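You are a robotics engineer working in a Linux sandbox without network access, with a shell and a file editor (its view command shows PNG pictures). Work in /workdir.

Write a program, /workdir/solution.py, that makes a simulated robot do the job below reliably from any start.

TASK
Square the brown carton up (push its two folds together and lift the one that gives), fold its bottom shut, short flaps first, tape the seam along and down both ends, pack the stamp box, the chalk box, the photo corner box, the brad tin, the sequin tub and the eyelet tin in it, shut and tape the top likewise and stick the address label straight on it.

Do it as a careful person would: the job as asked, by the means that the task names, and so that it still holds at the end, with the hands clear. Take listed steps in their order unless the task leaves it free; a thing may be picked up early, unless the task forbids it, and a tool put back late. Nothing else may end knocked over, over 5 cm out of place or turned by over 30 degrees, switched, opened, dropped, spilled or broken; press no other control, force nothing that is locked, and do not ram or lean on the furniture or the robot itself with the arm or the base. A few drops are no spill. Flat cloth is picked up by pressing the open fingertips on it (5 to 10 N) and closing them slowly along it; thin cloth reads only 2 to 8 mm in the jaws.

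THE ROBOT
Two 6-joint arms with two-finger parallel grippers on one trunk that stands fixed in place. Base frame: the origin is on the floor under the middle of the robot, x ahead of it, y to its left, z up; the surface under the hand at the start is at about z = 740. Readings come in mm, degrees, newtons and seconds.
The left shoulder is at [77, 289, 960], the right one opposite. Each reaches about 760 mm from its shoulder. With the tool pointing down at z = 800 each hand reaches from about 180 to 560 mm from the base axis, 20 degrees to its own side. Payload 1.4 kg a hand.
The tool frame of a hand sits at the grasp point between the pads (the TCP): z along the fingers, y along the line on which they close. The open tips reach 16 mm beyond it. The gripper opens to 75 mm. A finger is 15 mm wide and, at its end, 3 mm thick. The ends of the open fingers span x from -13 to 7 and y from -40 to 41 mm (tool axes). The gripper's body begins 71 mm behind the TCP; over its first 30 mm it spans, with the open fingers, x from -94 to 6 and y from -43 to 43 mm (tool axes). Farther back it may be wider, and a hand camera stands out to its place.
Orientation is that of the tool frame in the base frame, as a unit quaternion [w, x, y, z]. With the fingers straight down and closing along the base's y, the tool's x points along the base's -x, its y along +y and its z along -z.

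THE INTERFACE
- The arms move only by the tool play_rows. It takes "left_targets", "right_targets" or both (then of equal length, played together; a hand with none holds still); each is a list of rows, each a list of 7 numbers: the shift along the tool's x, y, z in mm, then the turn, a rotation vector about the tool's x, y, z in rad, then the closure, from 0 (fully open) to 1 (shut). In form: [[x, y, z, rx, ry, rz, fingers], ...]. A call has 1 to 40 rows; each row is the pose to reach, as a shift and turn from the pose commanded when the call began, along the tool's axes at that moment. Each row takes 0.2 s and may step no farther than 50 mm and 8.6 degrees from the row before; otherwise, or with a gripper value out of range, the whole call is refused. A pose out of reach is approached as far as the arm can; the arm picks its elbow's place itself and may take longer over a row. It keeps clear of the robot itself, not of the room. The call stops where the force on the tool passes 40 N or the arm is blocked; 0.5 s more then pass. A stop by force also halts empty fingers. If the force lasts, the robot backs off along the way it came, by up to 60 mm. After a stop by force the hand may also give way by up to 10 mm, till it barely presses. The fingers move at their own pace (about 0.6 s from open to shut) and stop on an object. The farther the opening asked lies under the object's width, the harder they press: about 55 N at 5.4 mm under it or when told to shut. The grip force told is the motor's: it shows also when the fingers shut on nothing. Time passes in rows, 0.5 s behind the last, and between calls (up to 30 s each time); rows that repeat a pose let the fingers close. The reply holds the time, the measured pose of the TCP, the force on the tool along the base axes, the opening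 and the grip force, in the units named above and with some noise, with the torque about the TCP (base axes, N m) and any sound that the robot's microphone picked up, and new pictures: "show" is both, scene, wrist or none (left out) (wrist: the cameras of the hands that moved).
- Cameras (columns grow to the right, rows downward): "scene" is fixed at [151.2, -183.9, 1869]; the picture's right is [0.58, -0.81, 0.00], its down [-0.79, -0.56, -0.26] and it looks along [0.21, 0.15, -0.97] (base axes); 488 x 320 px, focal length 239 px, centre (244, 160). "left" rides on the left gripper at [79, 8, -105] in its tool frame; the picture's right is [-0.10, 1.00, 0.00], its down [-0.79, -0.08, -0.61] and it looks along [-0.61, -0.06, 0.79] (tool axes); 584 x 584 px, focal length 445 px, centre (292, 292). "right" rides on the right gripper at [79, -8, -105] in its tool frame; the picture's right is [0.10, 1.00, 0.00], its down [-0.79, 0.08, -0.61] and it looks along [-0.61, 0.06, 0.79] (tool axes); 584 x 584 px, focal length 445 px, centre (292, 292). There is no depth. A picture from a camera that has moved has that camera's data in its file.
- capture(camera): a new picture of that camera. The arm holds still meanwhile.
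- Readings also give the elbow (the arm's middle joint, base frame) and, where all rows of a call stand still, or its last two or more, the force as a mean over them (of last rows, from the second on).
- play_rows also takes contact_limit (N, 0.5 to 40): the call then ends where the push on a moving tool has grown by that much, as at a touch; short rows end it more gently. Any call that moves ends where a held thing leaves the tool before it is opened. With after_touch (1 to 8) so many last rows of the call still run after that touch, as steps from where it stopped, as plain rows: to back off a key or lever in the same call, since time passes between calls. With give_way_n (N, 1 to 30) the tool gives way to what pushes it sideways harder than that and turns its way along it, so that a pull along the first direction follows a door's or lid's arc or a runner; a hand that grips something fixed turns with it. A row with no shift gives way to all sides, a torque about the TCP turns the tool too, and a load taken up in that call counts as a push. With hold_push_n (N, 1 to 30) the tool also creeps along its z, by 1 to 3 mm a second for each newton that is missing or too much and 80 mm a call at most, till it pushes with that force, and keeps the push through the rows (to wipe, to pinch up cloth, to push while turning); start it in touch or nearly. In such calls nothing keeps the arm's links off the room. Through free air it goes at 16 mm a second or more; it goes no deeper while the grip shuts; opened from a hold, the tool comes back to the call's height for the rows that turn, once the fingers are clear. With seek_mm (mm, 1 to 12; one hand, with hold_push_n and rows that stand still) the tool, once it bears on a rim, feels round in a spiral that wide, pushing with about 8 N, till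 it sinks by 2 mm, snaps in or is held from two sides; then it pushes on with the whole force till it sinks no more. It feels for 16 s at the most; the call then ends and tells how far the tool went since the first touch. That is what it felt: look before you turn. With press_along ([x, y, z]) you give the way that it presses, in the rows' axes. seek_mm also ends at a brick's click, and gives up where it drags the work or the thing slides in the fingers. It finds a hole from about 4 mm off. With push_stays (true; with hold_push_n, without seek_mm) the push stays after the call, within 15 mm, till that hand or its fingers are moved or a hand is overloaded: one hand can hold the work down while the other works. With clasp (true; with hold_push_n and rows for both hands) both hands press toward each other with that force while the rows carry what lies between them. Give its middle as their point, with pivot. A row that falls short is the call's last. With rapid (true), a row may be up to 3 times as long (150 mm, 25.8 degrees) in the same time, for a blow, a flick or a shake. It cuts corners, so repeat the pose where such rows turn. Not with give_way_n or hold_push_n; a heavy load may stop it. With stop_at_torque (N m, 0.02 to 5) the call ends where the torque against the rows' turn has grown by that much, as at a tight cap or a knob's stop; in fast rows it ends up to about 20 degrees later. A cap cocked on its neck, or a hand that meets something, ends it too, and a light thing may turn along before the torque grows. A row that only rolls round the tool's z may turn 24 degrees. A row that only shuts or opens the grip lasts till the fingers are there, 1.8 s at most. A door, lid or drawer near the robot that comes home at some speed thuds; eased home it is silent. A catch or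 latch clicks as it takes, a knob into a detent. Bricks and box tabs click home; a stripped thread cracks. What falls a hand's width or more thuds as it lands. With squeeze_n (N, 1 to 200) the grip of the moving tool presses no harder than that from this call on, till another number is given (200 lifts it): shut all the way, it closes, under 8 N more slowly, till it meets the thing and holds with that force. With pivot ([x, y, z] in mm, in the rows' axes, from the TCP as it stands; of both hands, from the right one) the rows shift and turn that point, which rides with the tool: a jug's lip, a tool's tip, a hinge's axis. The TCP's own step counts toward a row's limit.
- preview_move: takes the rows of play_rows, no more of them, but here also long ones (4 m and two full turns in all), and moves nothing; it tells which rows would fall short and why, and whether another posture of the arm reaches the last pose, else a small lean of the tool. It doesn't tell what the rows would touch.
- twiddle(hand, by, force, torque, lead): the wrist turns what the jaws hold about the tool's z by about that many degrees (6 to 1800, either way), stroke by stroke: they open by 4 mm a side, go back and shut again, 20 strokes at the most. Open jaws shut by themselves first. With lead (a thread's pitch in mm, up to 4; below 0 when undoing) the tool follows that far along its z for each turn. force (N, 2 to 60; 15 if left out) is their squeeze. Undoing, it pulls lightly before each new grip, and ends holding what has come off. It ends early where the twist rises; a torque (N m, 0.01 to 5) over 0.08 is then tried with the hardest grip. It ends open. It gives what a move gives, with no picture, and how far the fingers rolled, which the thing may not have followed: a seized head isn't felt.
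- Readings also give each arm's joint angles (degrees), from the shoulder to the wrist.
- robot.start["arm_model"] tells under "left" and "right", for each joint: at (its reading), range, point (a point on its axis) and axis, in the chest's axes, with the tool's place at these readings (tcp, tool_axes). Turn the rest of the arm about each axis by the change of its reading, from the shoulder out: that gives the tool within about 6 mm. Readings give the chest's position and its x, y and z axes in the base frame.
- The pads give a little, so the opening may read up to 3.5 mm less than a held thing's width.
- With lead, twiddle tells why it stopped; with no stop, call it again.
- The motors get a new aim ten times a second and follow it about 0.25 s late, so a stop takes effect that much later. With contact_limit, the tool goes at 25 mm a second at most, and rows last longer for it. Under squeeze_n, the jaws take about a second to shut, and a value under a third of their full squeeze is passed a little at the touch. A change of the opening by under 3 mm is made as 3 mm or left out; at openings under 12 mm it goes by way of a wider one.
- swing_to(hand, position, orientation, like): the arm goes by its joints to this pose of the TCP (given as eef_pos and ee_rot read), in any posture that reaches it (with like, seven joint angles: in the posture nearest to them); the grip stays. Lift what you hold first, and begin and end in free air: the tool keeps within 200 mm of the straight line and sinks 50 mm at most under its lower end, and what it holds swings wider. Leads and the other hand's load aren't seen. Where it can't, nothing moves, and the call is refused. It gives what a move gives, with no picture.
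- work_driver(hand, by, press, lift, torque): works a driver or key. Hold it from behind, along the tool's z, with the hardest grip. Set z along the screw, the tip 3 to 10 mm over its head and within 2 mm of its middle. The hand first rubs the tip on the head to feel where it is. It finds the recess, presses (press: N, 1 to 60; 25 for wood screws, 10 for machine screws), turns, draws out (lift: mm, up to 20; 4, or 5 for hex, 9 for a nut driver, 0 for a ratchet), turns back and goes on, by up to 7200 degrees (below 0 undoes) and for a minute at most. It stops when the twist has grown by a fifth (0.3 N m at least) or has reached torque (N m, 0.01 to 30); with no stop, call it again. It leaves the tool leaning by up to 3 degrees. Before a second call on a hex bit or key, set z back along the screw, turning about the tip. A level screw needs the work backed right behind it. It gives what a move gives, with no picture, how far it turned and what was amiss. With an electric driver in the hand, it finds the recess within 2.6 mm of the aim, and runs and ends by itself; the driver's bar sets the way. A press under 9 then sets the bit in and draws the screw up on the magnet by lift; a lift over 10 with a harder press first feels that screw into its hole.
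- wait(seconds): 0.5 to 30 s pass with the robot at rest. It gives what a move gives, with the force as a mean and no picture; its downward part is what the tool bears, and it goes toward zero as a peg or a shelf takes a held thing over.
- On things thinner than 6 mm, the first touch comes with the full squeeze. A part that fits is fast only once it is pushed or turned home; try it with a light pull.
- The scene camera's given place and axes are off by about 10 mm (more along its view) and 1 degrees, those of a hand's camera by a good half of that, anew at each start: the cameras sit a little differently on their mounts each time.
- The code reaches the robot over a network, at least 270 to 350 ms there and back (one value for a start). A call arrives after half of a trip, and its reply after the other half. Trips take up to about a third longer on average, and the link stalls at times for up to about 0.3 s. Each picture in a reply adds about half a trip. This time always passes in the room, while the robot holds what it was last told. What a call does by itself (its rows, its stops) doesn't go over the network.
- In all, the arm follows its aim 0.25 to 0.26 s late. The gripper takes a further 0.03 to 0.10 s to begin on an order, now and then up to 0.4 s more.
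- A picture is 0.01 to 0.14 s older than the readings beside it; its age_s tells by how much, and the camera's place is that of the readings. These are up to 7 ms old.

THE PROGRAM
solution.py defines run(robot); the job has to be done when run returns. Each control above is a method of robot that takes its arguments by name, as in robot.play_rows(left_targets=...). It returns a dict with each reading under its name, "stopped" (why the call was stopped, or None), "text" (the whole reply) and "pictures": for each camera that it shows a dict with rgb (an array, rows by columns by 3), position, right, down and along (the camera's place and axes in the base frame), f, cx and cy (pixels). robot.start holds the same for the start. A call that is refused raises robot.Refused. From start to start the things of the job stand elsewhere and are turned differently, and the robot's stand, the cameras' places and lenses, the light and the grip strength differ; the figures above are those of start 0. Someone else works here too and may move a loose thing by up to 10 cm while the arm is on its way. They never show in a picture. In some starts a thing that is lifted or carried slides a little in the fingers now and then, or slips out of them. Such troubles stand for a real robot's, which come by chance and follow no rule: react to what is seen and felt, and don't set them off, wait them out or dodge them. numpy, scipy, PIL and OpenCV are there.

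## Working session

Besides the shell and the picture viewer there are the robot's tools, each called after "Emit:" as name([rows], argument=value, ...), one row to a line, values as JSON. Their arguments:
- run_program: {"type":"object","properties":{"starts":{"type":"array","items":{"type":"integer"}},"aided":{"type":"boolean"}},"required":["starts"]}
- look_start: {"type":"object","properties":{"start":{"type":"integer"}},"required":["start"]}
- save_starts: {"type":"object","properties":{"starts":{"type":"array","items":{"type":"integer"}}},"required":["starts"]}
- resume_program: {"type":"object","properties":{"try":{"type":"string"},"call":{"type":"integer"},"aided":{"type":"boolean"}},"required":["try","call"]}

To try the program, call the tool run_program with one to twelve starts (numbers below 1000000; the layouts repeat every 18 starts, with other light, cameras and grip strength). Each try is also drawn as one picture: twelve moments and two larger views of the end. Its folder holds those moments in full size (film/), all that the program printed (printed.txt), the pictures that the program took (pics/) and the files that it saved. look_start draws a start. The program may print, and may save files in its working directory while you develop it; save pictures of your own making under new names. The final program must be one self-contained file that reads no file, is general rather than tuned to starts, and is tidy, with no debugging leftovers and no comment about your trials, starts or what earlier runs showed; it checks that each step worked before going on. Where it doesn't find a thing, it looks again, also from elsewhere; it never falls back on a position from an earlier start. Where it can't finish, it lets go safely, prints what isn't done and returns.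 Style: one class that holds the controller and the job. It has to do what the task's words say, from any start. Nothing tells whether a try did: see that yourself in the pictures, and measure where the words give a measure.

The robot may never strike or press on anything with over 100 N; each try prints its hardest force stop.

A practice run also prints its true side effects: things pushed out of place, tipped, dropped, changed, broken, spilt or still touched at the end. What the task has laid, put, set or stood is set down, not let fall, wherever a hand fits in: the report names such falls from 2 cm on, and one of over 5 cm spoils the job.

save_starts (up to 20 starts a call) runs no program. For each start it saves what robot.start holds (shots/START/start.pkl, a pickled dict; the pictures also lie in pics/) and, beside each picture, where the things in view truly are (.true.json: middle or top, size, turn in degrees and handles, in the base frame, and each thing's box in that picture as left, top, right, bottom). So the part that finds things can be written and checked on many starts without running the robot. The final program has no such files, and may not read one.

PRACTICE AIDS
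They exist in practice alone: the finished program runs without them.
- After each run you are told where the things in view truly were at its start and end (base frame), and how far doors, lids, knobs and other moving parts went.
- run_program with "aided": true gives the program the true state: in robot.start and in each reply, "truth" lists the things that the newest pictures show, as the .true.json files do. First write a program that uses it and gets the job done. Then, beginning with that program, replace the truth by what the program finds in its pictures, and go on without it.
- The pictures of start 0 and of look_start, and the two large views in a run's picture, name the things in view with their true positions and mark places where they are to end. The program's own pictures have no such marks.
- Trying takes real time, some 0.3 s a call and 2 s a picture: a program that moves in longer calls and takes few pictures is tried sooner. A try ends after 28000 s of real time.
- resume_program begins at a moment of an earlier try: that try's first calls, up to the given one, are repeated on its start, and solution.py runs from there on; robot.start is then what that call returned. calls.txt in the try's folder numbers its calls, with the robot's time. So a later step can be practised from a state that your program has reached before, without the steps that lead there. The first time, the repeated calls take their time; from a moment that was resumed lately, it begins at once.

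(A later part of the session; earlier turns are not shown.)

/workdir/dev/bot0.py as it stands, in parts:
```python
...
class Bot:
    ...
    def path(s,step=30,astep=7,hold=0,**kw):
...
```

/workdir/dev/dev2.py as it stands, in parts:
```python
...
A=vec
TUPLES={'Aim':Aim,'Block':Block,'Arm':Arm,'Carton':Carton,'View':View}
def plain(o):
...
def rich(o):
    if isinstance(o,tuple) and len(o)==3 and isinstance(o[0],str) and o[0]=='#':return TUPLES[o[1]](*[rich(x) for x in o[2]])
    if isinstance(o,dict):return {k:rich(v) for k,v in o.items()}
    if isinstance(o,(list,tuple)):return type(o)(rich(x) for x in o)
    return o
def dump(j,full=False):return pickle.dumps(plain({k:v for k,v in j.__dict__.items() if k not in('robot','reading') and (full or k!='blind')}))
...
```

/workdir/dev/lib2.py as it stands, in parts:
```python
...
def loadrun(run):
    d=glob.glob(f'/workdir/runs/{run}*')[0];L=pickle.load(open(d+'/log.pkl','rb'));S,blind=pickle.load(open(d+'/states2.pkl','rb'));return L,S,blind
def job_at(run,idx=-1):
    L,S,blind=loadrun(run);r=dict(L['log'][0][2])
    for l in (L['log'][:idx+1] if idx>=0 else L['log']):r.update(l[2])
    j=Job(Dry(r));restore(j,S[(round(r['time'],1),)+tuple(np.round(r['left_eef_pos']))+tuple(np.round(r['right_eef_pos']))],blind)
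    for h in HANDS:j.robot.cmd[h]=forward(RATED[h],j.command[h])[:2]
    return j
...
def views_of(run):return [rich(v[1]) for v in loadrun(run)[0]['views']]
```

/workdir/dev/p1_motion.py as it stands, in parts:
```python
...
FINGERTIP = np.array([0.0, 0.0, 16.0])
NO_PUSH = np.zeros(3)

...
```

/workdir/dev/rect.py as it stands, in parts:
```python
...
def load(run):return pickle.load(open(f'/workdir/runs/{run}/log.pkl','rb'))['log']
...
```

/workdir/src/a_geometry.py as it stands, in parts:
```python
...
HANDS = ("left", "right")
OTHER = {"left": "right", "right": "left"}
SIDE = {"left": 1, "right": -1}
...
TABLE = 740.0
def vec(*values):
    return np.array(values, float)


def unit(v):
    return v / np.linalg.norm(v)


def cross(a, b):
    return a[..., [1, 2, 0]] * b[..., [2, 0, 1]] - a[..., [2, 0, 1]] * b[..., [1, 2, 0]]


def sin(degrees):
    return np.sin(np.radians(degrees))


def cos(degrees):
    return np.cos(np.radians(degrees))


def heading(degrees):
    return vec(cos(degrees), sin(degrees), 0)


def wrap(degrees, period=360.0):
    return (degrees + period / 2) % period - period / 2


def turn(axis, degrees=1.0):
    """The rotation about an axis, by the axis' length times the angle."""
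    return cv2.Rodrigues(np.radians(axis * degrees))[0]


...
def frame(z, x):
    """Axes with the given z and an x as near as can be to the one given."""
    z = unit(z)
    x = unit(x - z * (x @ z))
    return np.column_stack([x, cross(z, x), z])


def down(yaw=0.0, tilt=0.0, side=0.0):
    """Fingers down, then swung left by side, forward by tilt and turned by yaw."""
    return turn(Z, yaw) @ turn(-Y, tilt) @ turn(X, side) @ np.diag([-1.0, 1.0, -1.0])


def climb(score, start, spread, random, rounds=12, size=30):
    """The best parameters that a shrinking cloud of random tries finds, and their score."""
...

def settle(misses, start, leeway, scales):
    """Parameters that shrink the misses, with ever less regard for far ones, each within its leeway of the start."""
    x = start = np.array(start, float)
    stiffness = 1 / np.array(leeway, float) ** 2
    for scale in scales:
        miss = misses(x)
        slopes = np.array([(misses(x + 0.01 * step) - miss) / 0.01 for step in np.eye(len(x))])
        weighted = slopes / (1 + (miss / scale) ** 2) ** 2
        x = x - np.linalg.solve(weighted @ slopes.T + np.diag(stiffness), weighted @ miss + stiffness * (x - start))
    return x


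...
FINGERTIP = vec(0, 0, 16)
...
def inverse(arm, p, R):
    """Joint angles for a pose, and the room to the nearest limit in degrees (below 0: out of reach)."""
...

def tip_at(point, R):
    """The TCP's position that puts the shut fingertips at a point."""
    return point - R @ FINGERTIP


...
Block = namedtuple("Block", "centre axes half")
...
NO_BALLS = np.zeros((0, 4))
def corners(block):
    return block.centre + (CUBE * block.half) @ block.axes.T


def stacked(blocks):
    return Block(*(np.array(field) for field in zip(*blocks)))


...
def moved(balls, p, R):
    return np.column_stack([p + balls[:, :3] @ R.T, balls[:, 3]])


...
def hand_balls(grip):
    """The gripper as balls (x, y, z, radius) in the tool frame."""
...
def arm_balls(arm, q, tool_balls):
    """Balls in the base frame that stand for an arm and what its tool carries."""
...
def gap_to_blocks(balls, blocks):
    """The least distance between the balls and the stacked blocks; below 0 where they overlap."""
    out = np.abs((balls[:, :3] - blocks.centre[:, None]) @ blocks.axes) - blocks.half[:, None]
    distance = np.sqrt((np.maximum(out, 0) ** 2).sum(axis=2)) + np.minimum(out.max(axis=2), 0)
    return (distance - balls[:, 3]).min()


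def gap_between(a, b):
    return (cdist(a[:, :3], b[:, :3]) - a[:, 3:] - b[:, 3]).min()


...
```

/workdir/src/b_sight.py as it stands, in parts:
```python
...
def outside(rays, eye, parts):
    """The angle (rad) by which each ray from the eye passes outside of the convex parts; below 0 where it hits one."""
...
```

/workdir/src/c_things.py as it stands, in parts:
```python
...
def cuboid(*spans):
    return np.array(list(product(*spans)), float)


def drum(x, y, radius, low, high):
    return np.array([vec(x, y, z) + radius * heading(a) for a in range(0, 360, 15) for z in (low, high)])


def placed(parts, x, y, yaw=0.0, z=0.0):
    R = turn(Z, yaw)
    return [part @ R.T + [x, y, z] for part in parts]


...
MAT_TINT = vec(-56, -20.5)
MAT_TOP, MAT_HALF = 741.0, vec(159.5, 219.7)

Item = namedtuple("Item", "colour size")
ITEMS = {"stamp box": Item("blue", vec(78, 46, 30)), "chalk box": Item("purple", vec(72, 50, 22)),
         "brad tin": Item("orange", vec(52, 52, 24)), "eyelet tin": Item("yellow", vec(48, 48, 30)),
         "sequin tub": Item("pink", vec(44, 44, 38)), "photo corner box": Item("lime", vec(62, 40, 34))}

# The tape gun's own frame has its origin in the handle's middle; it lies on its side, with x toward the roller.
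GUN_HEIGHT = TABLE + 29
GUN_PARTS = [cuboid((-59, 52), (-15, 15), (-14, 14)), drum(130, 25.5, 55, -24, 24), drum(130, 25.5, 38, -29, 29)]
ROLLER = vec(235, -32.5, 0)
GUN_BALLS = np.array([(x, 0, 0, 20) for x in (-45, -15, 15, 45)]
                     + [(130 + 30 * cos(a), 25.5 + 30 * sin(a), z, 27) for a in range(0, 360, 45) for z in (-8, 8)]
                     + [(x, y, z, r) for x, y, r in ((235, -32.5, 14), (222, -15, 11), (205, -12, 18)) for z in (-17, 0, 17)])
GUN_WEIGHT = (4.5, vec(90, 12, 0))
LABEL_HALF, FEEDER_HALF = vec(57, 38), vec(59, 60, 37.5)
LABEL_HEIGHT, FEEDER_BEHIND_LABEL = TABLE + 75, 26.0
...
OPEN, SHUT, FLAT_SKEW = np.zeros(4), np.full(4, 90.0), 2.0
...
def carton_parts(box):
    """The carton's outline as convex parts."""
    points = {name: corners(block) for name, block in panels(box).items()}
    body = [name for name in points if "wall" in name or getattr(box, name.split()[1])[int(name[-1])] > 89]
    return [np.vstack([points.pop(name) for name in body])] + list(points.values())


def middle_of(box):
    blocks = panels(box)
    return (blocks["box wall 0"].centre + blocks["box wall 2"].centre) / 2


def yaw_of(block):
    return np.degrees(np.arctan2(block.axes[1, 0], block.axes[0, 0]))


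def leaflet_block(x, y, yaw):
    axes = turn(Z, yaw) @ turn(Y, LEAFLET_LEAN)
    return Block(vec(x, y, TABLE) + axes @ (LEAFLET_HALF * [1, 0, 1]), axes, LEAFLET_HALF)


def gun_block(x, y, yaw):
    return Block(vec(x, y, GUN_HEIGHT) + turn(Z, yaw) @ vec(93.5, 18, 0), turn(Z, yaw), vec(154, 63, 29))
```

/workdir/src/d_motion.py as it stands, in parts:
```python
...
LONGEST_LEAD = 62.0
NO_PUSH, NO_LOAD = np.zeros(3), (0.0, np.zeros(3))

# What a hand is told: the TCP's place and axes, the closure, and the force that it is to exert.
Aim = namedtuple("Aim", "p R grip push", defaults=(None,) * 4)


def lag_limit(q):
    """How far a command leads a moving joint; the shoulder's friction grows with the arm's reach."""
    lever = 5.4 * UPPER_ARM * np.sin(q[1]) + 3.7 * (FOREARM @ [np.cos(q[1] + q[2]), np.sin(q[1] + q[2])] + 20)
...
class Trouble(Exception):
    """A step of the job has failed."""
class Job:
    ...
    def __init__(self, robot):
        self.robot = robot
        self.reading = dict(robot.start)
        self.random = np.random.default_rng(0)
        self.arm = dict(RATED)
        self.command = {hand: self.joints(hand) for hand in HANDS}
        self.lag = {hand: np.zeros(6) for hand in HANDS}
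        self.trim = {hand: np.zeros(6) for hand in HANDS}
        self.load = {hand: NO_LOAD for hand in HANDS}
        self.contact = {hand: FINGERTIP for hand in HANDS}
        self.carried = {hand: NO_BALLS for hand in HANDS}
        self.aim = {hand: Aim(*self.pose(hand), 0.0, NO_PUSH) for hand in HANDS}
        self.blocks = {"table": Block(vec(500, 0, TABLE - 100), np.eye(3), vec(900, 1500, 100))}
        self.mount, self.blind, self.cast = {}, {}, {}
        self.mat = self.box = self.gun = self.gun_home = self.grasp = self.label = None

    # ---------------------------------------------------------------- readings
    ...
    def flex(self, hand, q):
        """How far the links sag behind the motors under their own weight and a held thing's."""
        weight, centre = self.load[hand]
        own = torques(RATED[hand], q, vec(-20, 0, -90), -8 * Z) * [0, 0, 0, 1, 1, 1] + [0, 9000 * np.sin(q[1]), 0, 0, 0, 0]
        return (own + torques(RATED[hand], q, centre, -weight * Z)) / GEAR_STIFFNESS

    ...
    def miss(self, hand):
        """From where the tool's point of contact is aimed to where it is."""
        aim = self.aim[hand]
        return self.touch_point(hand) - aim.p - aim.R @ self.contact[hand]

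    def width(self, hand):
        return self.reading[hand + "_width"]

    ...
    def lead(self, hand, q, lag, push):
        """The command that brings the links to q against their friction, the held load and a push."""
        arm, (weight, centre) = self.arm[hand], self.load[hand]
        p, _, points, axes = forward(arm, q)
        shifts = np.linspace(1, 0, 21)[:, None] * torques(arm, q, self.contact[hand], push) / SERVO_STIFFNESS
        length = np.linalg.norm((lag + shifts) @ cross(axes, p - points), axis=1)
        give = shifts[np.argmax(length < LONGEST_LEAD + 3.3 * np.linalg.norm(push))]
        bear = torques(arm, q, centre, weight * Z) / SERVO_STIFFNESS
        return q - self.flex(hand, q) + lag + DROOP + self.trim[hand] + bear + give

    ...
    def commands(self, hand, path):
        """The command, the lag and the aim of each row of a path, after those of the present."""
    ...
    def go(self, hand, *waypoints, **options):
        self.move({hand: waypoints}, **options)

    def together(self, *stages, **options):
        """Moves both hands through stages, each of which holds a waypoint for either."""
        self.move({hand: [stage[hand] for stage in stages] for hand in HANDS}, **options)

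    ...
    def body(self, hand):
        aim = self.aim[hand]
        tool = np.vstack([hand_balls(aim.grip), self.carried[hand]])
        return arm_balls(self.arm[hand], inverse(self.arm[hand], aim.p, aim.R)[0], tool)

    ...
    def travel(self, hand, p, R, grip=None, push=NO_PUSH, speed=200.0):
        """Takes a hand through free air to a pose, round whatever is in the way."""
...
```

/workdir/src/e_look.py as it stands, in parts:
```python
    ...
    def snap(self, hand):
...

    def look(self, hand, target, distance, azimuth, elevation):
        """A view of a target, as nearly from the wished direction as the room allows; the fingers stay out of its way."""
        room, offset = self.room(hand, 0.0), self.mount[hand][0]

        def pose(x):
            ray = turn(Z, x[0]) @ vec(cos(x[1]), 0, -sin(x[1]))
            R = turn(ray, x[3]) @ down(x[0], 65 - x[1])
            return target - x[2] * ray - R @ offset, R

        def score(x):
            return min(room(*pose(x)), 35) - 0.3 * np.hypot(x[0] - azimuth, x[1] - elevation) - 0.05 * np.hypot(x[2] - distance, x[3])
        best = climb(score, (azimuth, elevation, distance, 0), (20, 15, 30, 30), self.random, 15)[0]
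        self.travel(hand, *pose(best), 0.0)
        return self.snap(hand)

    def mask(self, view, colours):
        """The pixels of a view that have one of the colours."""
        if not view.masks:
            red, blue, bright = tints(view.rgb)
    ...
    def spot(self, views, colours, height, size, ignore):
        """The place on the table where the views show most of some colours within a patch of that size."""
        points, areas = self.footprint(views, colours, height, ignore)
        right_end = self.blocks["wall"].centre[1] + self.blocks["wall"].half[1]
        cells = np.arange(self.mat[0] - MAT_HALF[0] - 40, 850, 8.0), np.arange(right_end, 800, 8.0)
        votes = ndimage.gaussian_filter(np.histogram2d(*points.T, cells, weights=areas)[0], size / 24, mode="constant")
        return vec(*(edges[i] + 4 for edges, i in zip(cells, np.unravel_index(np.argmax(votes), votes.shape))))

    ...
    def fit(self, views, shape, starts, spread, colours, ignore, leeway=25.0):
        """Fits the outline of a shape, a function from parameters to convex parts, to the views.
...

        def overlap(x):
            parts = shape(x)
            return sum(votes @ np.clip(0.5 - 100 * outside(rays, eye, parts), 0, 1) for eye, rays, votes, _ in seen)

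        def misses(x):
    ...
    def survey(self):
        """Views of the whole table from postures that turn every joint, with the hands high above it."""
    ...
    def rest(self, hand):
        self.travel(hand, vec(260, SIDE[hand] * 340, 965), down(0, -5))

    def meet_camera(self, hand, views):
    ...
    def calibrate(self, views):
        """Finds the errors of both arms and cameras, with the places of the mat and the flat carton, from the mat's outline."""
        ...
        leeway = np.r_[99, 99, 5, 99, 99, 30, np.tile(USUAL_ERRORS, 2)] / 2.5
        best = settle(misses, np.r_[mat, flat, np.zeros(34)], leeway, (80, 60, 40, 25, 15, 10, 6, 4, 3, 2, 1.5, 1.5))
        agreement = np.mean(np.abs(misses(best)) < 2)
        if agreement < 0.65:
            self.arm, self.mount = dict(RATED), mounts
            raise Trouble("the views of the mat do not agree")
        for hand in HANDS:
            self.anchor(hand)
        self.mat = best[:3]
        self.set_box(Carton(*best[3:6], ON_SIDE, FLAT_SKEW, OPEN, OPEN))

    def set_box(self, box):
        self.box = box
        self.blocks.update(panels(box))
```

```bash
cd /workdir/src; python3 - <<'E'
import re
def sub(f,a,b):
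    s=open(f).read();assert s.count(a)==1,(f,a,s.count(a));open(f,'w').write(s.replace(a,b))
sub('c_things.py','GUN_PARTS = [cuboid((-59, 52), (-15, 15), (-14, 14)), drum(130, 25.5, 55, -24, 24), drum(130, 25.5, 38, -29, 29)]\nROLLER = vec(235, -32.5, 0)',
 'ROLL, ROLLER = vec(130, 27, 0), vec(235, -32.5, 0)\nGUN_PARTS = [cuboid((-59, 69), (-10, 10), (-15, 15)), drum(*ROLL[:2], 54, -25, 25)]')
sub('c_things.py','(130 + 30 * cos(a), 25.5 + 30 * sin(a), z, 27)','(*(ROLL + 30 * heading(a))[:2], z, 27)')
sub('c_things.py','MAT_TOP, MAT_HALF = 741.0, vec(159.5, 219.7)','MAT_TOP, MAT_HALF = 741.0, vec(159.5, 219.7)\nEDGE_BEFORE_MAT, WALL_BESIDE_MAT = 190.0, 580.0')
sub('c_things.py','''Item = namedtuple("Item", "colour size")
ITEMS = {"stamp box": Item("blue", vec(78, 46, 30)), "chalk box": Item("purple", vec(72, 50, 22)),
         "brad tin": Item("orange", vec(52, 52, 24)), "eyelet tin": Item("yellow", vec(48, 48, 30)),
         "sequin tub": Item("pink", vec(44, 44, 38)), "photo corner box": Item("lime", vec(62, 40, 34))}
''','''# An item's slot lies along and across the carton's seam. The hand that brings it there faces that way along the seam,
# with that tilt, and holds it so far behind its middle.
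Item = namedtuple("Item", "colour size slot facing tilt behind")
ITEMS = {"stamp box": Item("blue", vec(78, 46, 30), (-66, 40), 180, 28, 20),
         "chalk box": Item("purple", vec(72, 50, 22), (-68, -26), 180, 28, 20),
         "photo corner box": Item("lime", vec(62, 40, 34), (6, -26), 0, 8, 0),
         "brad tin": Item("orange", vec(52, 52, 24), (66, 40), 0, 40, 0),
         "sequin tub": Item("pink", vec(44, 44, 38), (6, 40), 0, 8, 0),
         "eyelet tin": Item("yellow", vec(48, 48, 30), (68, -30), 0, 42, 0)}


def is_round(name):
    return ITEMS[name].size[0] == ITEMS[name].size[1]


def item_balls(name):
    half = ITEMS[name].size / 2 - 6
    rim = [half[0] * heading(a)[:2] for a in range(0, 360, 30)] if is_round(name) else cuboid((-1, 0, 1), (-1, 1)) * half[:2]
    return np.array([(x, y, z, 6) for x, y in rim for z in (-half[2], half[2])])

''')
sub('e_look.py','''    def look(self, hand, target, distance, azimuth, elevation):
        """A view of a target, as nearly from the wished direction as the room allows; the fingers stay out of its way."""''','''    def face(self, hand, target, distance, azimuth, elevation):
        """Points a hand's camera at a target, as nearly from the wished direction as the room allows."""''')
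sub('e_look.py','''        self.travel(hand, *pose(best), 0.0)
        return self.snap(hand)
''','''        self.travel(hand, *pose(best), 0.0)

    def look(self, hand, *sight):
        self.face(hand, *sight)
        return self.snap(hand)
''')
sub('e_look.py','''        right_end = self.blocks["wall"].centre[1] + self.blocks["wall"].half[1]
        cells = np.arange(self.mat[0] - MAT_HALF[0] - 40, 850, 8.0), np.arange(right_end, 800, 8.0)''','''        cells = np.arange(self.mat[0] - EDGE_BEFORE_MAT - 10, 850, 8.0), np.arange(self.mat[1] - WALL_BESIDE_MAT, 900, 8.0)''')
sub('e_look.py','''        def overlap(x):
            parts = shape(x)
            return sum(votes @ np.clip(0.5 - 100 * outside(rays, eye, parts), 0, 1) for eye, rays, votes, _ in seen)
''','''        def overlap(x):
            parts, strangeness = shape(x), (((x - np.array(starts)) / spread) ** 2).sum(axis=1).min()
            return sum(votes @ np.clip(0.5 - 100 * outside(rays, eye, parts), 0, 1) for eye, rays, votes, _ in seen) - strangeness
''')
sub('e_look.py','''        self.mat = best[:3]
''','''        self.mat = best[:3]
        self.blocks["wall"] = Block(vec(500, self.mat[1] - WALL_BESIDE_MAT - 100, 1000), np.eye(3), vec(900, 100, 900))
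''')
sub('d_motion.py','''        self.mat = self.box = self.gun = self.gun_home = self.grasp = self.label = None
''','''        self.held = {hand: None for hand in HANDS}
        self.mat = self.box = self.gun_home = self.label = None
''')
sub('d_motion.py','''        self.load = {hand: NO_LOAD for hand in HANDS}
''','')
sub('d_motion.py','''        self.carried = {hand: NO_BALLS for hand in HANDS}
''','')
sub('d_motion.py','''        self.held = {hand: None for hand in HANDS}
''','')
sub('d_motion.py','''        self.contact = {hand''','''        self.held = {hand: NOTHING for hand in HANDS}
        self.contact = {hand''')
sub('d_motion.py','NO_PUSH, NO_LOAD = np.zeros(3), (0.0, np.zeros(3))','NO_PUSH = np.zeros(3)')
sub('d_motion.py','''Aim = namedtuple("Aim", "p R grip push", defaults=(None,) * 4)
''','''Aim = namedtuple("Aim", "p R grip push", defaults=(None,) * 4)
# What a hand holds, in the tool frame: the thing's own origin and axes, its balls, its weight and where that acts.
Held = namedtuple("Held", "name origin axes balls weight centre")
NOTHING = Held(None, np.zeros(3), np.eye(3), NO_BALLS, 0.0, np.zeros(3))
''')
sub('d_motion.py','weight, centre = self.load[hand]\n        own','weight, centre = self.held[hand][4:]\n        own')
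sub('d_motion.py','self.arm[hand], self.load[hand]','self.arm[hand], self.held[hand][4:]')
s=open('d_motion.py').read().replace('self.carried[hand]','self.held[hand].balls');open('d_motion.py','w').write(s)
sub('a_geometry.py','''def settle(''','''def roomiest(options, rooms, enough=30.0):
    """Of (cost, option) pairs, the option whose least room, up to enough, outweighs its cost most; and that room."""
    best, top, best_room = None, -np.inf, -np.inf
    for cost, option in sorted(options, key=lambda pair: pair[0]):
        least = enough
        for room in rooms(option) if enough - cost > top else ():
            least = min(least, room)
            if least - cost <= top:
                break
        if least - cost > top:
            best, top, best_room = option, least - cost, least
    return best, best_room


def settle(''')
E
cat > f_find.py <<'E'

    # ---------------------------------------------------------- finding things

    def find_leaflet(self, views):
        face = lambda place: [corners(leaflet_block(*place))[:4]]
        place, quality = self.fit(views, face, [(self.mat[0] + 240, self.mat[1], 0)], (35, 40, 8), ["paper"], ("leaflet",))
        self.blocks["leaflet"] = leaflet_block(*place)
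        return quality > 0.5

    def find_gun(self, views):
        colours, ignore = ["red", "tape"], ("gun",)
        roll = self.spot(views, ["red"], GUN_HEIGHT + 25, 75, ignore)
        shape = lambda at: placed([part - ROLL for part in GUN_PARTS], *at, GUN_HEIGHT)
        (x, y, yaw), quality = self.fit(views, shape, [(*roll, yaw) for yaw in (0, 90, 180, 270)], (25, 25, 30), colours, ignore, 130)
        if quality > 0.5:
            self.blocks["gun"] = gun_block(*(vec(x, y, 0) - turn(Z, yaw) @ ROLL)[:2], yaw)
        return quality > 0.5

    def find_item(self, name, views, floor=TABLE):
        colour, size = ITEMS[name][:2]
        x, y = self.spot(views, [colour], floor + size[2] / 2, size[0], (name,))
        if is_round(name):
            solid, starts, spread = drum(0, 0, size[0] / 2, 0, size[2]), [(x, y)], (12, 12)
        else:
            solid, starts, spread = cuboid(*np.outer(size[:2], (-0.5, 0.5)), (0, size[2])), [(x, y, a) for a in (0, 60, 120)], (12, 12, 20)
        place, quality = self.fit(views, lambda at: placed([solid], *at, z=floor), starts, spread, [colour], (name,))
        if quality > 0.55:
            self.blocks[name] = Block(vec(*place[:2], floor + size[2] / 2), turn(Z, 0 if is_round(name) else place[2]), size / 2)
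        return quality > 0.55

    def find_label(self, views):
        """Finds the feeder, and on it the label, whose free end points toward the robot."""
        ignore = ("feeder",)
        x, y = self.spot(views, ["slate"], TABLE + 45, 120, ignore)
        solid = cuboid(*np.outer(FEEDER_HALF[:2], (-1, 1)), (TABLE, LABEL_HEIGHT))
        (x, y, yaw), quality = self.fit(views, lambda at: placed([solid], *at), [(x, y, 0), (x, y, 45)], (20, 20, 15), ["slate"], ignore)
        if quality < 0.5:
            return False
        yaw = wrap(yaw, 90)
        self.blocks["feeder"] = Block(vec(x, y, TABLE + FEEDER_HALF[2]), turn(Z, yaw), FEEDER_HALF)
        sheet = cuboid(*np.outer(LABEL_HALF, (-1, 1)), (LABEL_HEIGHT,))
        start = vec(*(vec(x, y, 0) - FEEDER_BEHIND_LABEL * heading(yaw))[:2], yaw)
        place, quality = self.fit(views, lambda at: placed([sheet], *at), [start], (4, 4, 3), ["paper"], ignore, 8)
        self.label = place if quality > 0.5 else None
        return quality > 0.5

    def find(self, name, views):
        finders = {"leaflet": self.find_leaflet, "gun": self.find_gun, "feeder": self.find_label}
        return finders[name](views) if name in finders else self.find_item(name, views)

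    def search(self, name):
        """Looks for a thing where it was last seen, and then all over the table."""
        places = [vec(x, y, TABLE) for y in (-350, 400, 0) for x in (300, 550)]
        if name in self.blocks:
            last = self.blocks[name].centre
            places = [last] + sorted(places, key=lambda place: np.linalg.norm(place - last))
        for place in places:
            hand = min(HANDS, key=lambda hand: (self.held[hand] is not NOTHING, -SIDE[hand] * place[1]))
            bearing = np.degrees(np.arctan2(*(place - self.arm[hand].base)[1::-1]))
            if self.find(name, [self.look(hand, place, 330, bearing + swing, 60) for swing in (-25, 25)]):
                return
        raise Trouble(f"the {name} is not found")

    def find_things(self):
        views = self.survey()
        self.calibrate(views)
        for name in [name for name in ("leaflet", "feeder", "gun", *ITEMS) if not self.find(name, views)]:
            self.search(name)
        self.gun_home = gun_place(self.blocks["gun"])

    def fit_box(self, views, guess, widely):
        """The carton that fits the views best, starting from a guess, and how well it does."""
        stands = guess.tipped[2, 2] > 0.5
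        start, spread = [guess.x, guess.y, guess.yaw, guess.skew], [12, 12, 4, 5]
        if stands and guess.upper is not SHUT:
            start, spread = start + list(guess.upper), spread + [8] * 4

        def box(x):
            return guess._replace(x=x[0], y=x[1], yaw=x[2], skew=x[3], upper=x[4:] if len(x) > 4 else guess.upper)
        starts = [start]
        if widely:
            middle = self.spot(views, ["card"], middle_of(guess)[2], 250, ("box",))
            starts, spread = [[*middle, guess.yaw + a, *start[3:]] for a in (0, -45, 45)], 3 * np.array(spread)
        best, quality = self.fit(views, lambda x: carton_parts(box(x)), starts, spread, ["card", "tape"], ("box", *ITEMS))
        return box(best), quality

    def inspect(self, *guesses):
        """Looks at the carton from both sides, and if need be from more; it is as it was, or like one of the guesses."""
        guesses, views = guesses or (self.box,), []
        hands = [hand for hand in HANDS if self.held[hand] is NOTHING]
        for azimuth, elevation in ((70, 42), (25, 50), (95, 55)):
            for hand in hands:
                self.face(hand, middle_of(guesses[0]), 430, -SIDE[hand] * azimuth, elevation)
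            views += [self.snap(hand) for hand in hands]
            for widely in (False, True) if len(views) > 1 else ():
                box, quality = max((self.fit_box(views, guess, widely) for guess in guesses), key=lambda found: found[1])
                if quality > 0.9:
                    return self.set_box(box)
        raise Trouble("the carton is not as it should be")
E
cat >> c_things.py <<'E'


def gun_place(block):
    return vec(*(block.centre - block.axes @ GUN_MIDDLE)[:2], yaw_of(block))


def footprint_balls(block):
    """Points along the rim of a block that lies flat, at the height of the table."""
    rim = [(a, b, 0) for a, b in cuboid(np.linspace(-1, 1, 9), np.linspace(-1, 1, 9)) if max(abs(a), abs(b)) == 1]
    return np.array([(x, y, TABLE + 10, 0) for x, y, _ in block.centre + (rim * block.half) @ block.axes.T])
E
python3 - <<'E'
def sub(f,a,b):
    s=open(f).read();assert s.count(a)==1,(f,a,s.count(a));open(f,'w').write(s.replace(a,b))
sub('c_things.py','turn(Z, yaw) @ vec(93.5, 18, 0)','turn(Z, yaw) @ GUN_MIDDLE')
sub('c_things.py','ROLL, ROLLER = vec(130, 27, 0), vec(235, -32.5, 0)','ROLL, ROLLER, GUN_MIDDLE = vec(130, 27, 0), vec(235, -32.5, 0), vec(93.5, 18, 0)')
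E
cat > g_handle.py <<'E'

    # ------------------------------------------------------- taking and putting

    def hold(self, hand, name, origin, axes, balls, weight, centre):
        """Notes what a hand holds, from the thing's own frame in the tool frame and its balls and weight in that frame."""
        self.held[hand] = Held(name, origin, axes, moved(balls, origin, axes), weight, origin + axes @ centre)
        self.blocks.pop(name, None)

    def approach(self, hand, name, plan, grip):
        """Brings open fingers round a thing. The plan gives the tool's pose; it is made anew where the thing is seen to have moved."""
        self.rest(OTHER[hand])
        for _ in range(4):
            (p, R), before = plan(), self.blocks[name]
            self.travel(hand, p + 70 * Z, R, grip)
            if not self.find(name, [self.snap(hand)]):
                self.search(name)
            now = self.blocks[name]
            shift, twist = (now.centre - before.centre) * [1, 1, 0], wrap(yaw_of(now) - yaw_of(before), 180)
            if np.linalg.norm(shift) < 8 and abs(twist) < 6 and np.linalg.norm(self.aim[hand].p - p - 70 * Z) < 1:
                p, R = before.centre + shift + turn(Z, twist) @ (p - before.centre), turn(Z, twist) @ R
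                self.go(hand, Aim(p + 30 * Z, R), speed=70, rest=3, exact=True)
                self.go(hand, Aim(p), speed=50, rest=3, exact=True)
                if np.linalg.norm(self.miss(hand)) > 9:
                    raise Trouble(f"the fingers do not get round the {name}")
                return
        raise Trouble(f"the {name} does not stay in its place")

    def seize(self, hand, name, width, force):
        self.grip(hand, 1.0, squeeze_n=force)
        if not -7 < self.width(hand) - width < 4:
            raise Trouble(f"the {name} is not between the fingers")

    def release(self, hand, grip):
        self.held[hand] = self.held[hand]._replace(weight=0.0)
        self.grip(hand, grip, squeeze_n=200)
        self.held[hand], self.contact[hand] = NOTHING, FINGERTIP

    # The items.

    @staticmethod
    def item_grasp(name, centre, yaw, tilt):
        item, R = ITEMS[name], down(yaw, tilt)
        pads = centre + (item.size[2] / 2 - 12) * Z + (8 * np.tan(np.radians(tilt)) - item.behind) * heading(yaw)
        return pads - 12 * R[:, 2], R

    def grasp_rooms(self, hand, name):
        """A function of an item's middle and the tool's yaw and tilt that yields the room on the way down to it."""
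        grip = opening(ITEMS[name].size[1] + 24)
        room, over_table = self.room(hand, grip, (name, "table"), True), self.room(hand, grip, (name,), True)

        def rooms(*grasp):
            p, R = self.item_grasp(name, *grasp)
            yield over_table(p, R) + 10
            yield from (room(p + up * Z, R) for up in (0, 70, 35))
        return rooms

    def plan_grasp(self, hand, name):
        """The tool's yaw and tilt for taking an item; the tilt is as near as can be to the one that packs it level."""
        block, rooms = self.blocks[name], self.grasp_rooms(hand, name)
        yaws = range(-180, 180, 10) if is_round(name) else (yaw_of(block), yaw_of(block) + 180)
        options = [(0.25 * abs(tilt - ITEMS[name].tilt), (yaw, tilt)) for yaw in yaws for tilt in range(-12, 61, 3)]
        grasp, room = roomiest(options, lambda grasp: rooms(block.centre, *grasp), 14)
        if room < 1:
            raise Trouble(f"the {name} is out of reach")
        return grasp

    def hand_for(self, name):
        return "left" if self.blocks[name].centre[1] > 150 else "right"

    def take_item(self, name):
        """Lifts an item, and gives the hand and its tilt."""
        hand, size = self.hand_for(name), ITEMS[name].size
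        self.approach(hand, name, lambda: self.item_grasp(name, self.blocks[name].centre, *self.plan_grasp(hand, name)), opening(size[1] + 24))
        self.seize(hand, name, size[1], 25)
        p, R = self.pose(hand)
        axes = R.T @ frame(Z, cross(R[:, 1], Z))
        self.hold(hand, name, (self.blocks[name].centre - p) @ R * [1, 0, 1], axes, item_balls(name), 0.6, np.zeros(3))
        self.go(hand, Aim(self.aim[hand].p + 70 * Z), speed=100)
        return hand, np.degrees(np.arcsin(axes[2, 0]))

    def set_item_down(self, hand, place, yaw, tilt):
        """Lowers the held item, as level as the room allows, to a place on the table or on the carton's floor."""
        held = self.held[hand]
        size = ITEMS[held.name].size
        grip = opening(size[1] + 8)
        room = self.room(hand, grip, ("table",))

        def lowest(x):
            R = down(yaw + x[0], x[1], x[2])
            height = abs(x[3]) + 6 - ((held.balls[:, :3] - held.origin) @ R[2]).min()
            return place + vec(x[4], x[5], height) - R @ held.origin, R, height - size[2] / 2

        def merit(x):
            p, R, fall = lowest(x)
            return min(room(p, R), 7) - 0.2 * fall - 0.4 * max(0, fall - 16) - 0.3 * np.hypot(*x[4:]) - (0.02 if is_round(held.name) else 0.15) * abs(x[0])
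        best = climb(merit, (0, tilt, 0, 8, 0, 0), (6, 6, 10, 6, 4, 4), self.random, 20)[0]
        way, last = [lowest(best)[:2]], np.r_[lowest(best)[0][:2], best[:3]]
        while way[-1][0][2] < place[2] + (70 if place[2] < MAT_TOP + 1 else 225):
            pose = lambda x: (vec(*x[:2], way[-1][0][2] + 25), down(yaw + x[2], *x[3:]))
            last = climb(lambda x: min(room(*pose(x)), 25) - 0.012 * ((x - last) ** 2).sum(), last, (4, 4, 3, 4, 4), self.random, 8)[0]
            way.append(pose(last))
        if min(room(*pose) for pose in way) < -1:
            raise Trouble(f"there is no room for the {held.name}")
        self.travel(hand, *way[-1], speed=150)
        for i in range(len(way) - 2, -1, -2):
            self.go(hand, *way[max(i - 1, 0):i + 1][::-1], speed=60, rest=3, exact=True)
            if np.linalg.norm(self.miss(hand)) > 14:
                raise Trouble(f"the {held.name} is caught on its way down")
        self.release(hand, grip)
        self.blocks[held.name] = Block(place + vec(*best[4:], size[2] / 2), turn(Z, yaw + best[0]), size / 2)
        self.go(hand, *way[1:], speed=80)

    def set_aside(self, name):
        """Puts an item on a free place beside the working space, from which it can be taken with the tilt for packing."""
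        hand, tilt = self.take_item(name)
        item, rooms = ITEMS[name], self.grasp_rooms(hand, name)
        others = stacked([block for key, block in self.blocks.items() if key != "table"] + self.working_space())

        def place_rooms(option):
            centre, yaw = option
            yield gap_to_blocks(footprint_balls(Block(centre, turn(Z, yaw), item.size / 2)), others) / 2.5
            yield from rooms(centre, yaw, tilt)
            yield from rooms(centre, yaw, item.tilt)
        places = cuboid(np.arange(max(self.mat[0] - EDGE_BEFORE_MAT + 55, 220), 640, 20), SIDE[hand] * np.arange(230, 620, 20), (TABLE + item.size[2] / 2,))
        options = [(0.01 * abs(abs(centre[1]) - 330), (centre, yaw)) for centre in places for yaw in range(-120, 121, 30)]
        (centre, yaw), room = roomiest(options, place_rooms, 14)
        if room < 2:
            raise Trouble(f"there is no free place for the {name}")
        self.set_item_down(hand, vec(*centre[:2], TABLE), yaw, tilt)

    def working_space(self):
        """The strip of table on which the carton is worked, and what the flat carton sweeps on its way there."""
        space = [Block(vec(500, 55, TABLE), np.eye(3), vec(400, 245, 50))]
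        if self.box.skew < 45:
            space += [Block(vec(x, y, TABLE), turn(Z, yaw), vec(200, 145, 50)) for x, y, yaw in np.linspace(self.box[:3], self.squaring_place(), 5)]
        return space

    def clear_away(self, name):
        if gap_to_blocks(footprint_balls(self.blocks[name]), stacked(self.working_space())) < 0:
            self.set_aside(name)

    # The tape gun. For taping the hand holds it reversed, with the camera over the roll.

    @staticmethod
    def gun_grasp(place, reverse):
        R = turn(Z, place[2])
        return vec(*place[:2], GUN_HEIGHT) + R @ (vec(25, 0, -9) if reverse else vec(-5, 0, -8)), R @ down(180 * reverse)

    def take_gun(self, reverse):
        self.approach("left", "gun", lambda: self.gun_grasp(gun_place(self.blocks["gun"]), reverse), 0.2)
        self.seize("left", "gun", 20, 200)
        place, (p, R) = gun_place(self.blocks["gun"]), self.pose("left")
        self.hold_gun((vec(*place[:2], GUN_HEIGHT) - p) @ R * [1, 0, 1], down(180 * reverse).T)
        self.go("left", Aim(self.aim["left"].p + 70 * Z), speed=100)

    def hold_gun(self, origin, axes):
        self.hold("left", "gun", origin, axes, GUN_BALLS, *GUN_WEIGHT)
        self.contact["left"] = origin + axes @ ROLLER

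    def lay_gun(self, place):
        held = self.held["left"]
        R = turn(Z, place[2]) @ held.axes.T
        p = vec(*place[:2], GUN_HEIGHT) - R @ held.origin
        self.travel("left", p + 50 * Z, R, speed=150)
        self.go("left", Aim(p + 2 * Z), speed=60, exact=True)
        self.held["left"] = held._replace(weight=0.0)
        self.go("left", Aim(p - 2 * Z), speed=40)
        self.release("left", 0.2)
        self.blocks["gun"] = gun_block(*place)
        self.go("left", Aim(p + 70 * Z), speed=100)

    def parking_place(self):
        """A free place beside the working space where the left hand can take the gun either way round."""
        room = self.room("left", 0.2, ("gun", "table"), True)
        others = stacked([block for name, block in self.blocks.items() if name not in ("gun", "table")] + self.working_space()[:1])

        def rooms(place):
            rim = footprint_balls(gun_block(*place))
            yield rim[:, 0].min() - self.mat[0] + EDGE_BEFORE_MAT + 20
            yield from (room(p + up * Z, R) for p, R in (self.gun_grasp(place, way) for way in (True, False)) for up in (0, 70))
            yield gap_to_blocks(rim, others) / 2.5
        places = cuboid(range(260, 500, 10), range(400, 560, 15), range(70, 131, 10))
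        return roomiest([(0.02 * np.linalg.norm(place - [330, 450, 90]), place) for place in places], rooms, 25)[0]

    def park_gun(self):
        place = self.parking_place()
        self.take_gun(False)
        self.lay_gun(place)
E
cat > h_carton.py <<'E'

    # -------------------------------------------------------------- the carton

    def begin(self, stage):
        """Takes both hands through free air to the first stage of a move that they make together."""
        for hand in HANDS:
            self.travel(hand, *stage[hand][:3])

    def squaring_place(self):
        return vec(max(400, self.mat[0] - EDGE_BEFORE_MAT + 125), 60, -90)

    def slide_flat(self):
        """Slides the flat carton, under a fingertip of either hand, to where both reach its folds."""
        goal = self.squaring_place()
        for _ in range(4):
            start = vec(*self.box[:3])
            if np.all(np.abs(goal - start) < (15, 20, 6)):
                return

            def aim(hand, yaw, tilt, part, up=0.0, press=0.0, pull=0.0):
                at = lambda x, y, yaw: vec(x, y, MAT_TOP + 12) - SIDE[hand] * 130 * heading(yaw)
                R, way = down(yaw, tilt), unit(at(*goal) - at(*start))
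                return Aim(tip_at(at(*start + part * (goal - start)) + up * Z, R), R, 1.0, pull * way - press * Z)
            leans = {}
            for hand in HANDS:
                room = self.room(hand, 1.0, ("box", "table"), True)
                options = [(0.05 * abs(yaw) + 0.3 * abs(tilt), (yaw, tilt)) for yaw in range(-90, 91, 30) for tilt in (-20, -10, 0, 10, 20)]
                leans[hand] = roomiest(options, lambda lean: (room(*aim(hand, *lean, part, up)) for part in (0, 1) for up in (0, 50)))[0]
            stage = lambda *how: {hand: aim(hand, *leans[hand], *how) for hand in HANDS}
            self.begin(stage(0, 50))
            self.together(stage(0, 5), stage(0, 0, 4), speed=60, exact=True)
            self.together(*[stage(part, 0, 4.5, 1.5) for part in np.linspace(0.1, 1, 5)], speed=50, rest=2)
            self.together(stage(1), stage(1, 50), speed=100)
            self.inspect(self.box._replace(x=goal[0], y=goal[1], yaw=goal[2]))
        raise Trouble("the flat carton does not follow the fingers")

    def square_up(self):
        """Pushes the folds together, lifts the right one, and bends it well past upright so that it stays square."""
        self.slide_flat()
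        R = turn(Z, self.box.yaw + 90)
        hinge = vec(self.box.x, self.box.y, MAT_TOP) - 30 * R[:, 1]
        self.contact["right"] = lower_tip = vec(0, -30, 16)

        def brace(push, press=2.0, out=0.0, up=0.0, lean=45):
            axes = R @ down(0, 0, -lean)
            return Aim(tip_at(hinge + R @ vec(0, 222 + out - 0.3 * push, 1 + up), axes), axes, 1.0, R @ vec(0, -push, -press))

        def lift(skew, push, press=0.0, out=0.0, up=0.0):
            """The right hand's lower fingertip is behind the fold, its upper one on the wall beyond."""
            tilt, fold = min(25, skew / 3), vec(0, -160 * cos(skew), 4 + 160 * sin(skew))
            axes = R @ turn(X, 17) @ down(0, tilt)
            z = max(fold[2] - 14.5 + 3 * sin(tilt), 1)
            y = fold[1] - max(4 * sin(skew), (4 - (fold[2] - z) * cos(skew)) / max(sin(skew), 0.3) if skew > 76 else 0)
            toward = unit(vec(0, 220, 4) - fold)
            return Aim(hinge + R @ vec(0, y - out + 0.2 * push, z + up) - axes @ lower_tip, axes, 0.2, R @ (push * toward - press * Z))

        def both(*stages, **options):
            self.together(*[dict(zip(HANDS, stage)) for stage in stages], **options)
        skew = max(self.box.skew, FLAT_SKEW)
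        self.begin(dict(left=brace(0, 0, 10, 48), right=lift(skew, 0, 0, 12, 50)))
        both((brace(0, 0, 6, 15), lift(skew, 0, 0, 10, 15)), speed=80, rest=2, exact=True)
        both((brace(0, 2, 4), lift(skew, 0, 0, 10)), speed=60, exact=True)
        forces = ((2, 20), (8, 20), (13, 18), (18, 12), (24, 9), (30, 6), (45, 4), (60, 3), (75, 3), (90, 3))
        stages = [(angle, (brace(push), lift(angle, push))) for angle, push in forces if angle > skew - 3]
        for low, high, speed in ((0, 18, 25), (18, 90, 60)):
            both(*[stage for angle, stage in stages if low < angle <= high] or [stages[0][1]], speed=speed)
            if np.linalg.norm(self.miss("right")) > 16:
                raise Trouble("the fold does not come up")
        self.set_box(self.box._replace(skew=90.0))
        both((brace(2, 0, 0, 20, 35), lift(90, 3, 2)), speed=40)
        hinge -= 120 * R[:, 1]
        both((brace(4, 0, 0, 20, 35), lift(90, 3)), speed=60)
        x, y, _ = hinge + 110 * R[:, 1]
        self.set_box(self.box._replace(x=x, y=y))
        self.go("right", lift(98, 3, 7), speed=40)
        self.go("left", brace(0, 0, 40, 28, 35), brace(0, 0, 170, 118, 35), speed=100)
        self.go("right", *[lift(angle, 1.5, 6) for angle in (107, 115, 124, 132, 139, 145)], speed=50, rest=3)
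        self.go("right", lift(130, 0, 3), lift(115, 0, 1), lift(100, 0), lift(85, 0), lift(85, 0, 0, 25, 30), speed=50)
        self.contact["right"] = FINGERTIP
        self.inspect()
        if abs(self.box.skew - 90) > 15:
            raise Trouble("the carton does not stay square")

    def turn_over(self, axis, offset, place):
        """Clasps the carton between two fingertips on an axis of its own, off its middle by an offset, and gives it a quarter turn."""
        box = self.box
        half = np.abs(axis) @ (114, 84, 0) + 2
        across = np.degrees(np.arctan2(axis[1], axis[0])) - 90

        def turned(angle):
            x, y, yaw = vec(*box[:3]) + min(1, angle / 60) * (place - vec(*box[:3]))
            return box._replace(x=x, y=y, yaw=yaw, tipped=turn(axis, angle) @ box.tipped)

        def aim(hand, roll, angle, up, out, push=0.0):
            now = turned(angle)
            R, side = turn(Z, now.yaw + across), SIDE[hand]
            axes = R @ turn(Y, roll + angle * 82 / 90 - 90) @ turn(X, -36 * side) @ down()
            point = middle_of(now) + turn(Z, now.yaw) @ now.tipped @ offset + side * (half + out) * R[:, 1] + up * Z
            return Aim(tip_at(point, axes), axes, 1.0, -side * push * R[:, 1])
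        arc = [(angle, 25 if angle < 80 else 12, -1) for angle in range(0, 91, 15)]
        rolls = {}
        for hand in HANDS:
            room = self.room(hand, 1.0, ("box",), True)
            steps = [(0, 0, 25), (90, 5, 20), (0, 0, 0)] + arc
            rolls[hand] = roomiest([(0, roll) for roll in range(-20, 126, 3)], lambda roll: (room(*aim(hand, roll, *step)) for step in steps), 60)[0]
        stage = lambda *step: {hand: aim(hand, rolls[hand], *step) for hand in HANDS}
        self.begin(stage(0, 0, 25))
        self.together(stage(0, 0, 6), speed=100, rest=2, exact=True)
        self.together(stage(0, 0, -1, 7), speed=40)
        self.together(*[stage(*step, 7) for step in arc], speed=100)
        self.together(stage(90, 5, -1, 7), speed=40)
        self.together(stage(90, 5, 0, 2), stage(90, 5, 6), speed=20)
        self.set_box(turned(90))
        self.together(stage(90, 5, 20), speed=100)
        self.inspect()
E
python3 - <<'E'
def sub(f,a,b):
    s=open(f).read();assert s.count(a)==1,(f,a,s.count(a));open(f,'w').write(s.replace(a,b))
sub('a_geometry.py','''def tip_at(''','''def opening(width):
    """The closure that opens the fingers to a width."""
    return max(0.0, 1 - width / 75)


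def tip_at(''')
sub('e_look.py','''        self.travel(hand, vec(260, SIDE[hand] * 340, 965), down(0, -5))
''','''        place = vec(260, SIDE[hand] * 340, 965)
        if self.held[hand] is NOTHING and np.linalg.norm(self.aim[hand].p - place) > 15:
            self.travel(hand, place, down(0, -5))
''')
E
cd ../dev; sed -i "s/TUPLES={/TUPLES={'Held':Held,/" dev2.py; grep -n "is NOTHING\|is not NOTHING\|is not SHUT\|is SHUT" ../src/*.py
```

```text
../src/e_look.py:142:        if self.held[hand] is NOTHING and np.linalg.norm(self.aim[hand].p - place) > 15:
../src/f_find.py:58:            hand = min(HANDS, key=lambda hand: (self.held[hand] is not NOTHING, -SIDE[hand] * place[1]))
../src/f_find.py:75:        if stands and guess.upper is not SHUT:
../src/f_find.py:90:        hands = [hand for hand in HANDS if self.held[hand] is NOTHING]
```

```bash
cd /workdir/src; sed -i 's/self.held\[hand\] is NOTHING/not self.held[hand].name/; s/self.held\[hand\] is not NOTHING/bool(self.held[hand].name)/; s/guess.upper is not SHUT/min(guess.upper) < 89/' *.py
cd ../dev; cat >> lib2.py <<'E'
def found(run):
    "job after the survey, with all things found (cached)"
    import os
    j=job_at(run,33);f=f'/workdir/dev/cache/{run}.pkl';os.makedirs('/workdir/dev/cache',exist_ok=True)
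    if not os.path.exists(f):
        k=job_at(run,33);L,S,blind=loadrun(run);V=views_of(run)[:16];k.arm=dict(RATED);k.blocks={'table':k.blocks['table']}
        k.mount=rich(pickle.loads(L['views'][15][2]))['mount'];k.calibrate(V)
        print([k.find(n,V) for n in('leaflet','feeder','gun',*ITEMS)]);k.gun_home=gun_place(k.blocks['gun']);pickle.dump(dump(k),open(f,'wb'))
    j.__dict__.update(rich(pickle.loads(pickle.load(open(f,'rb')))));return j
AUD={}
def make_dry():
    Job.snap=lambda j,h:None;Job.find=lambda j,n,v:True;Job.miss=lambda j,h:np.zeros(3);Job.heard=lambda j,s:True
    def insp(j,*g):
        g=g[0] if g else j.box
        for h in HANDS:
            if not j.held[h].name:j.face(h,middle_of(g),430,-SIDE[h]*70,42)
        j.set_box(g)
    Job.inspect=insp;Job.seize=lambda j,h,n,w,f:j.grip(h,1.0)
    play=Job.play
    def audited(j,paths,**k):
        rows={h:j.commands(h,p) for h,p in paths.items()}
        names=[n for n in j.blocks if not n.startswith(('box','table'))]
        for i in range(1,len(next(iter(rows.values())))):
            B={};C={}
            for h in HANDS:
                c,_,a=rows[h][i] if h in rows else (j.command[h],0,j.aim[h]);q,r=inverse(j.arm[h],a.p,a.R)
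                B[h]=arm_balls(j.arm[h],q,np.vstack([hand_balls(a.grip),j.held[h].balls]));C[h]=arm_balls(RATED[h],c,hand_balls(a.grip))
                if h in rows:
                    AUD['joint']=min(AUD.get('joint',99),r);AUD['robot']=min(AUD.get('robot',99),gap_to_blocks(B[h],ROBOT))
                    for n in names:AUD[n]=min(AUD.get(n,99),gap_to_blocks(B[h],stacked([j.blocks[n]])))
            AUD['arms']=min(AUD.get('arms',99),gap_between(*B.values()));AUD['cmd']=min(AUD.get('cmd',99),gap_between(*C.values())-30)
        return play(j,paths,**k)
    Job.play=audited
def do(j,name,*a,lim=12):
    AUD.clear();t=time.time();t0=j.reading['time']
    try:getattr(j,name)(*a);e=''
    except Trouble as x:e='TROUBLE '+str(x)
    low={k:round(v) for k,v in AUD.items() if v<(3 if k=='joint' else lim)}
    if AUD or e:print(f"  {name}{[x for x in a if isinstance(x,str)] or ''} {j.reading['time']-t0:.0f}s cpu{time.time()-t:.0f}",low or '',e)
    return not e
E
cat > t2.py <<'E'
exec(open('lib2.py').read())
J=[(r,found(r)) for r in sys.argv[1:]];make_dry()
for r,j in J:
    print(r,j.mat,j.parking_place())
    do(j,'park_gun')
    for n in ITEMS:do(j,'clear_away',n)
    do(j,'slide_flat');do(j,'square_up');do(j,'turn_over',-X,vec(0,3,25),vec(395,10,-90))
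E
python3 t2.py 099_start10 099_start2 099_start4
```

```text
[np.True_, np.True_, np.True_, np.True_, np.True_, np.True_, np.True_, np.True_, np.True_]
[np.True_, np.True_, np.True_, np.True_, np.True_, np.True_, np.True_, np.True_, np.True_]
[np.True_, np.True_, np.True_, np.True_, np.True_, np.True_, np.True_, np.True_, np.True_]
099_start10 [423.4  40.4   0.1] [370. 445. 100.]
  park_gun 24s cpu0 {'gun': -33} 
  clear_away['stamp box'] 25s cpu1 {'stamp box': -17} 
  clear_away['chalk box'] 22s cpu1 {'chalk box': -15} 
  slide_flat 20s cpu0  
  square_up 45s cpu1  
  turn_over 31s cpu2  
099_start2 [323.  -10.5   0.1] [330. 445. 100.]
  park_gun 22s cpu0 {'gun': -33} 
  clear_away['chalk box'] 27s cpu2 {'chalk box': -15} 
  clear_away['photo corner box'] 25s cpu2 {'photo corner box': -16} 
  slide_flat 23s cpu1  
  square_up 45s cpu1  
  turn_over 31s cpu2  
099_start4 [472.1  90.1   0. ] [370. 445.  90.]
  park_gun 23s cpu0 {'gun': -33} 
  clear_away['chalk box'] 26s cpu1 {'chalk box': -15} 
  clear_away['photo corner box'] 23s cpu2 {'joint': 2, 'photo corner box': -17} 
  clear_away['sequin tub'] 26s cpu1 {'sequin tub': -16} 
  slide_flat 21s cpu0  
  square_up 45s cpu1  
  turn_over 31s cpu2  
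```

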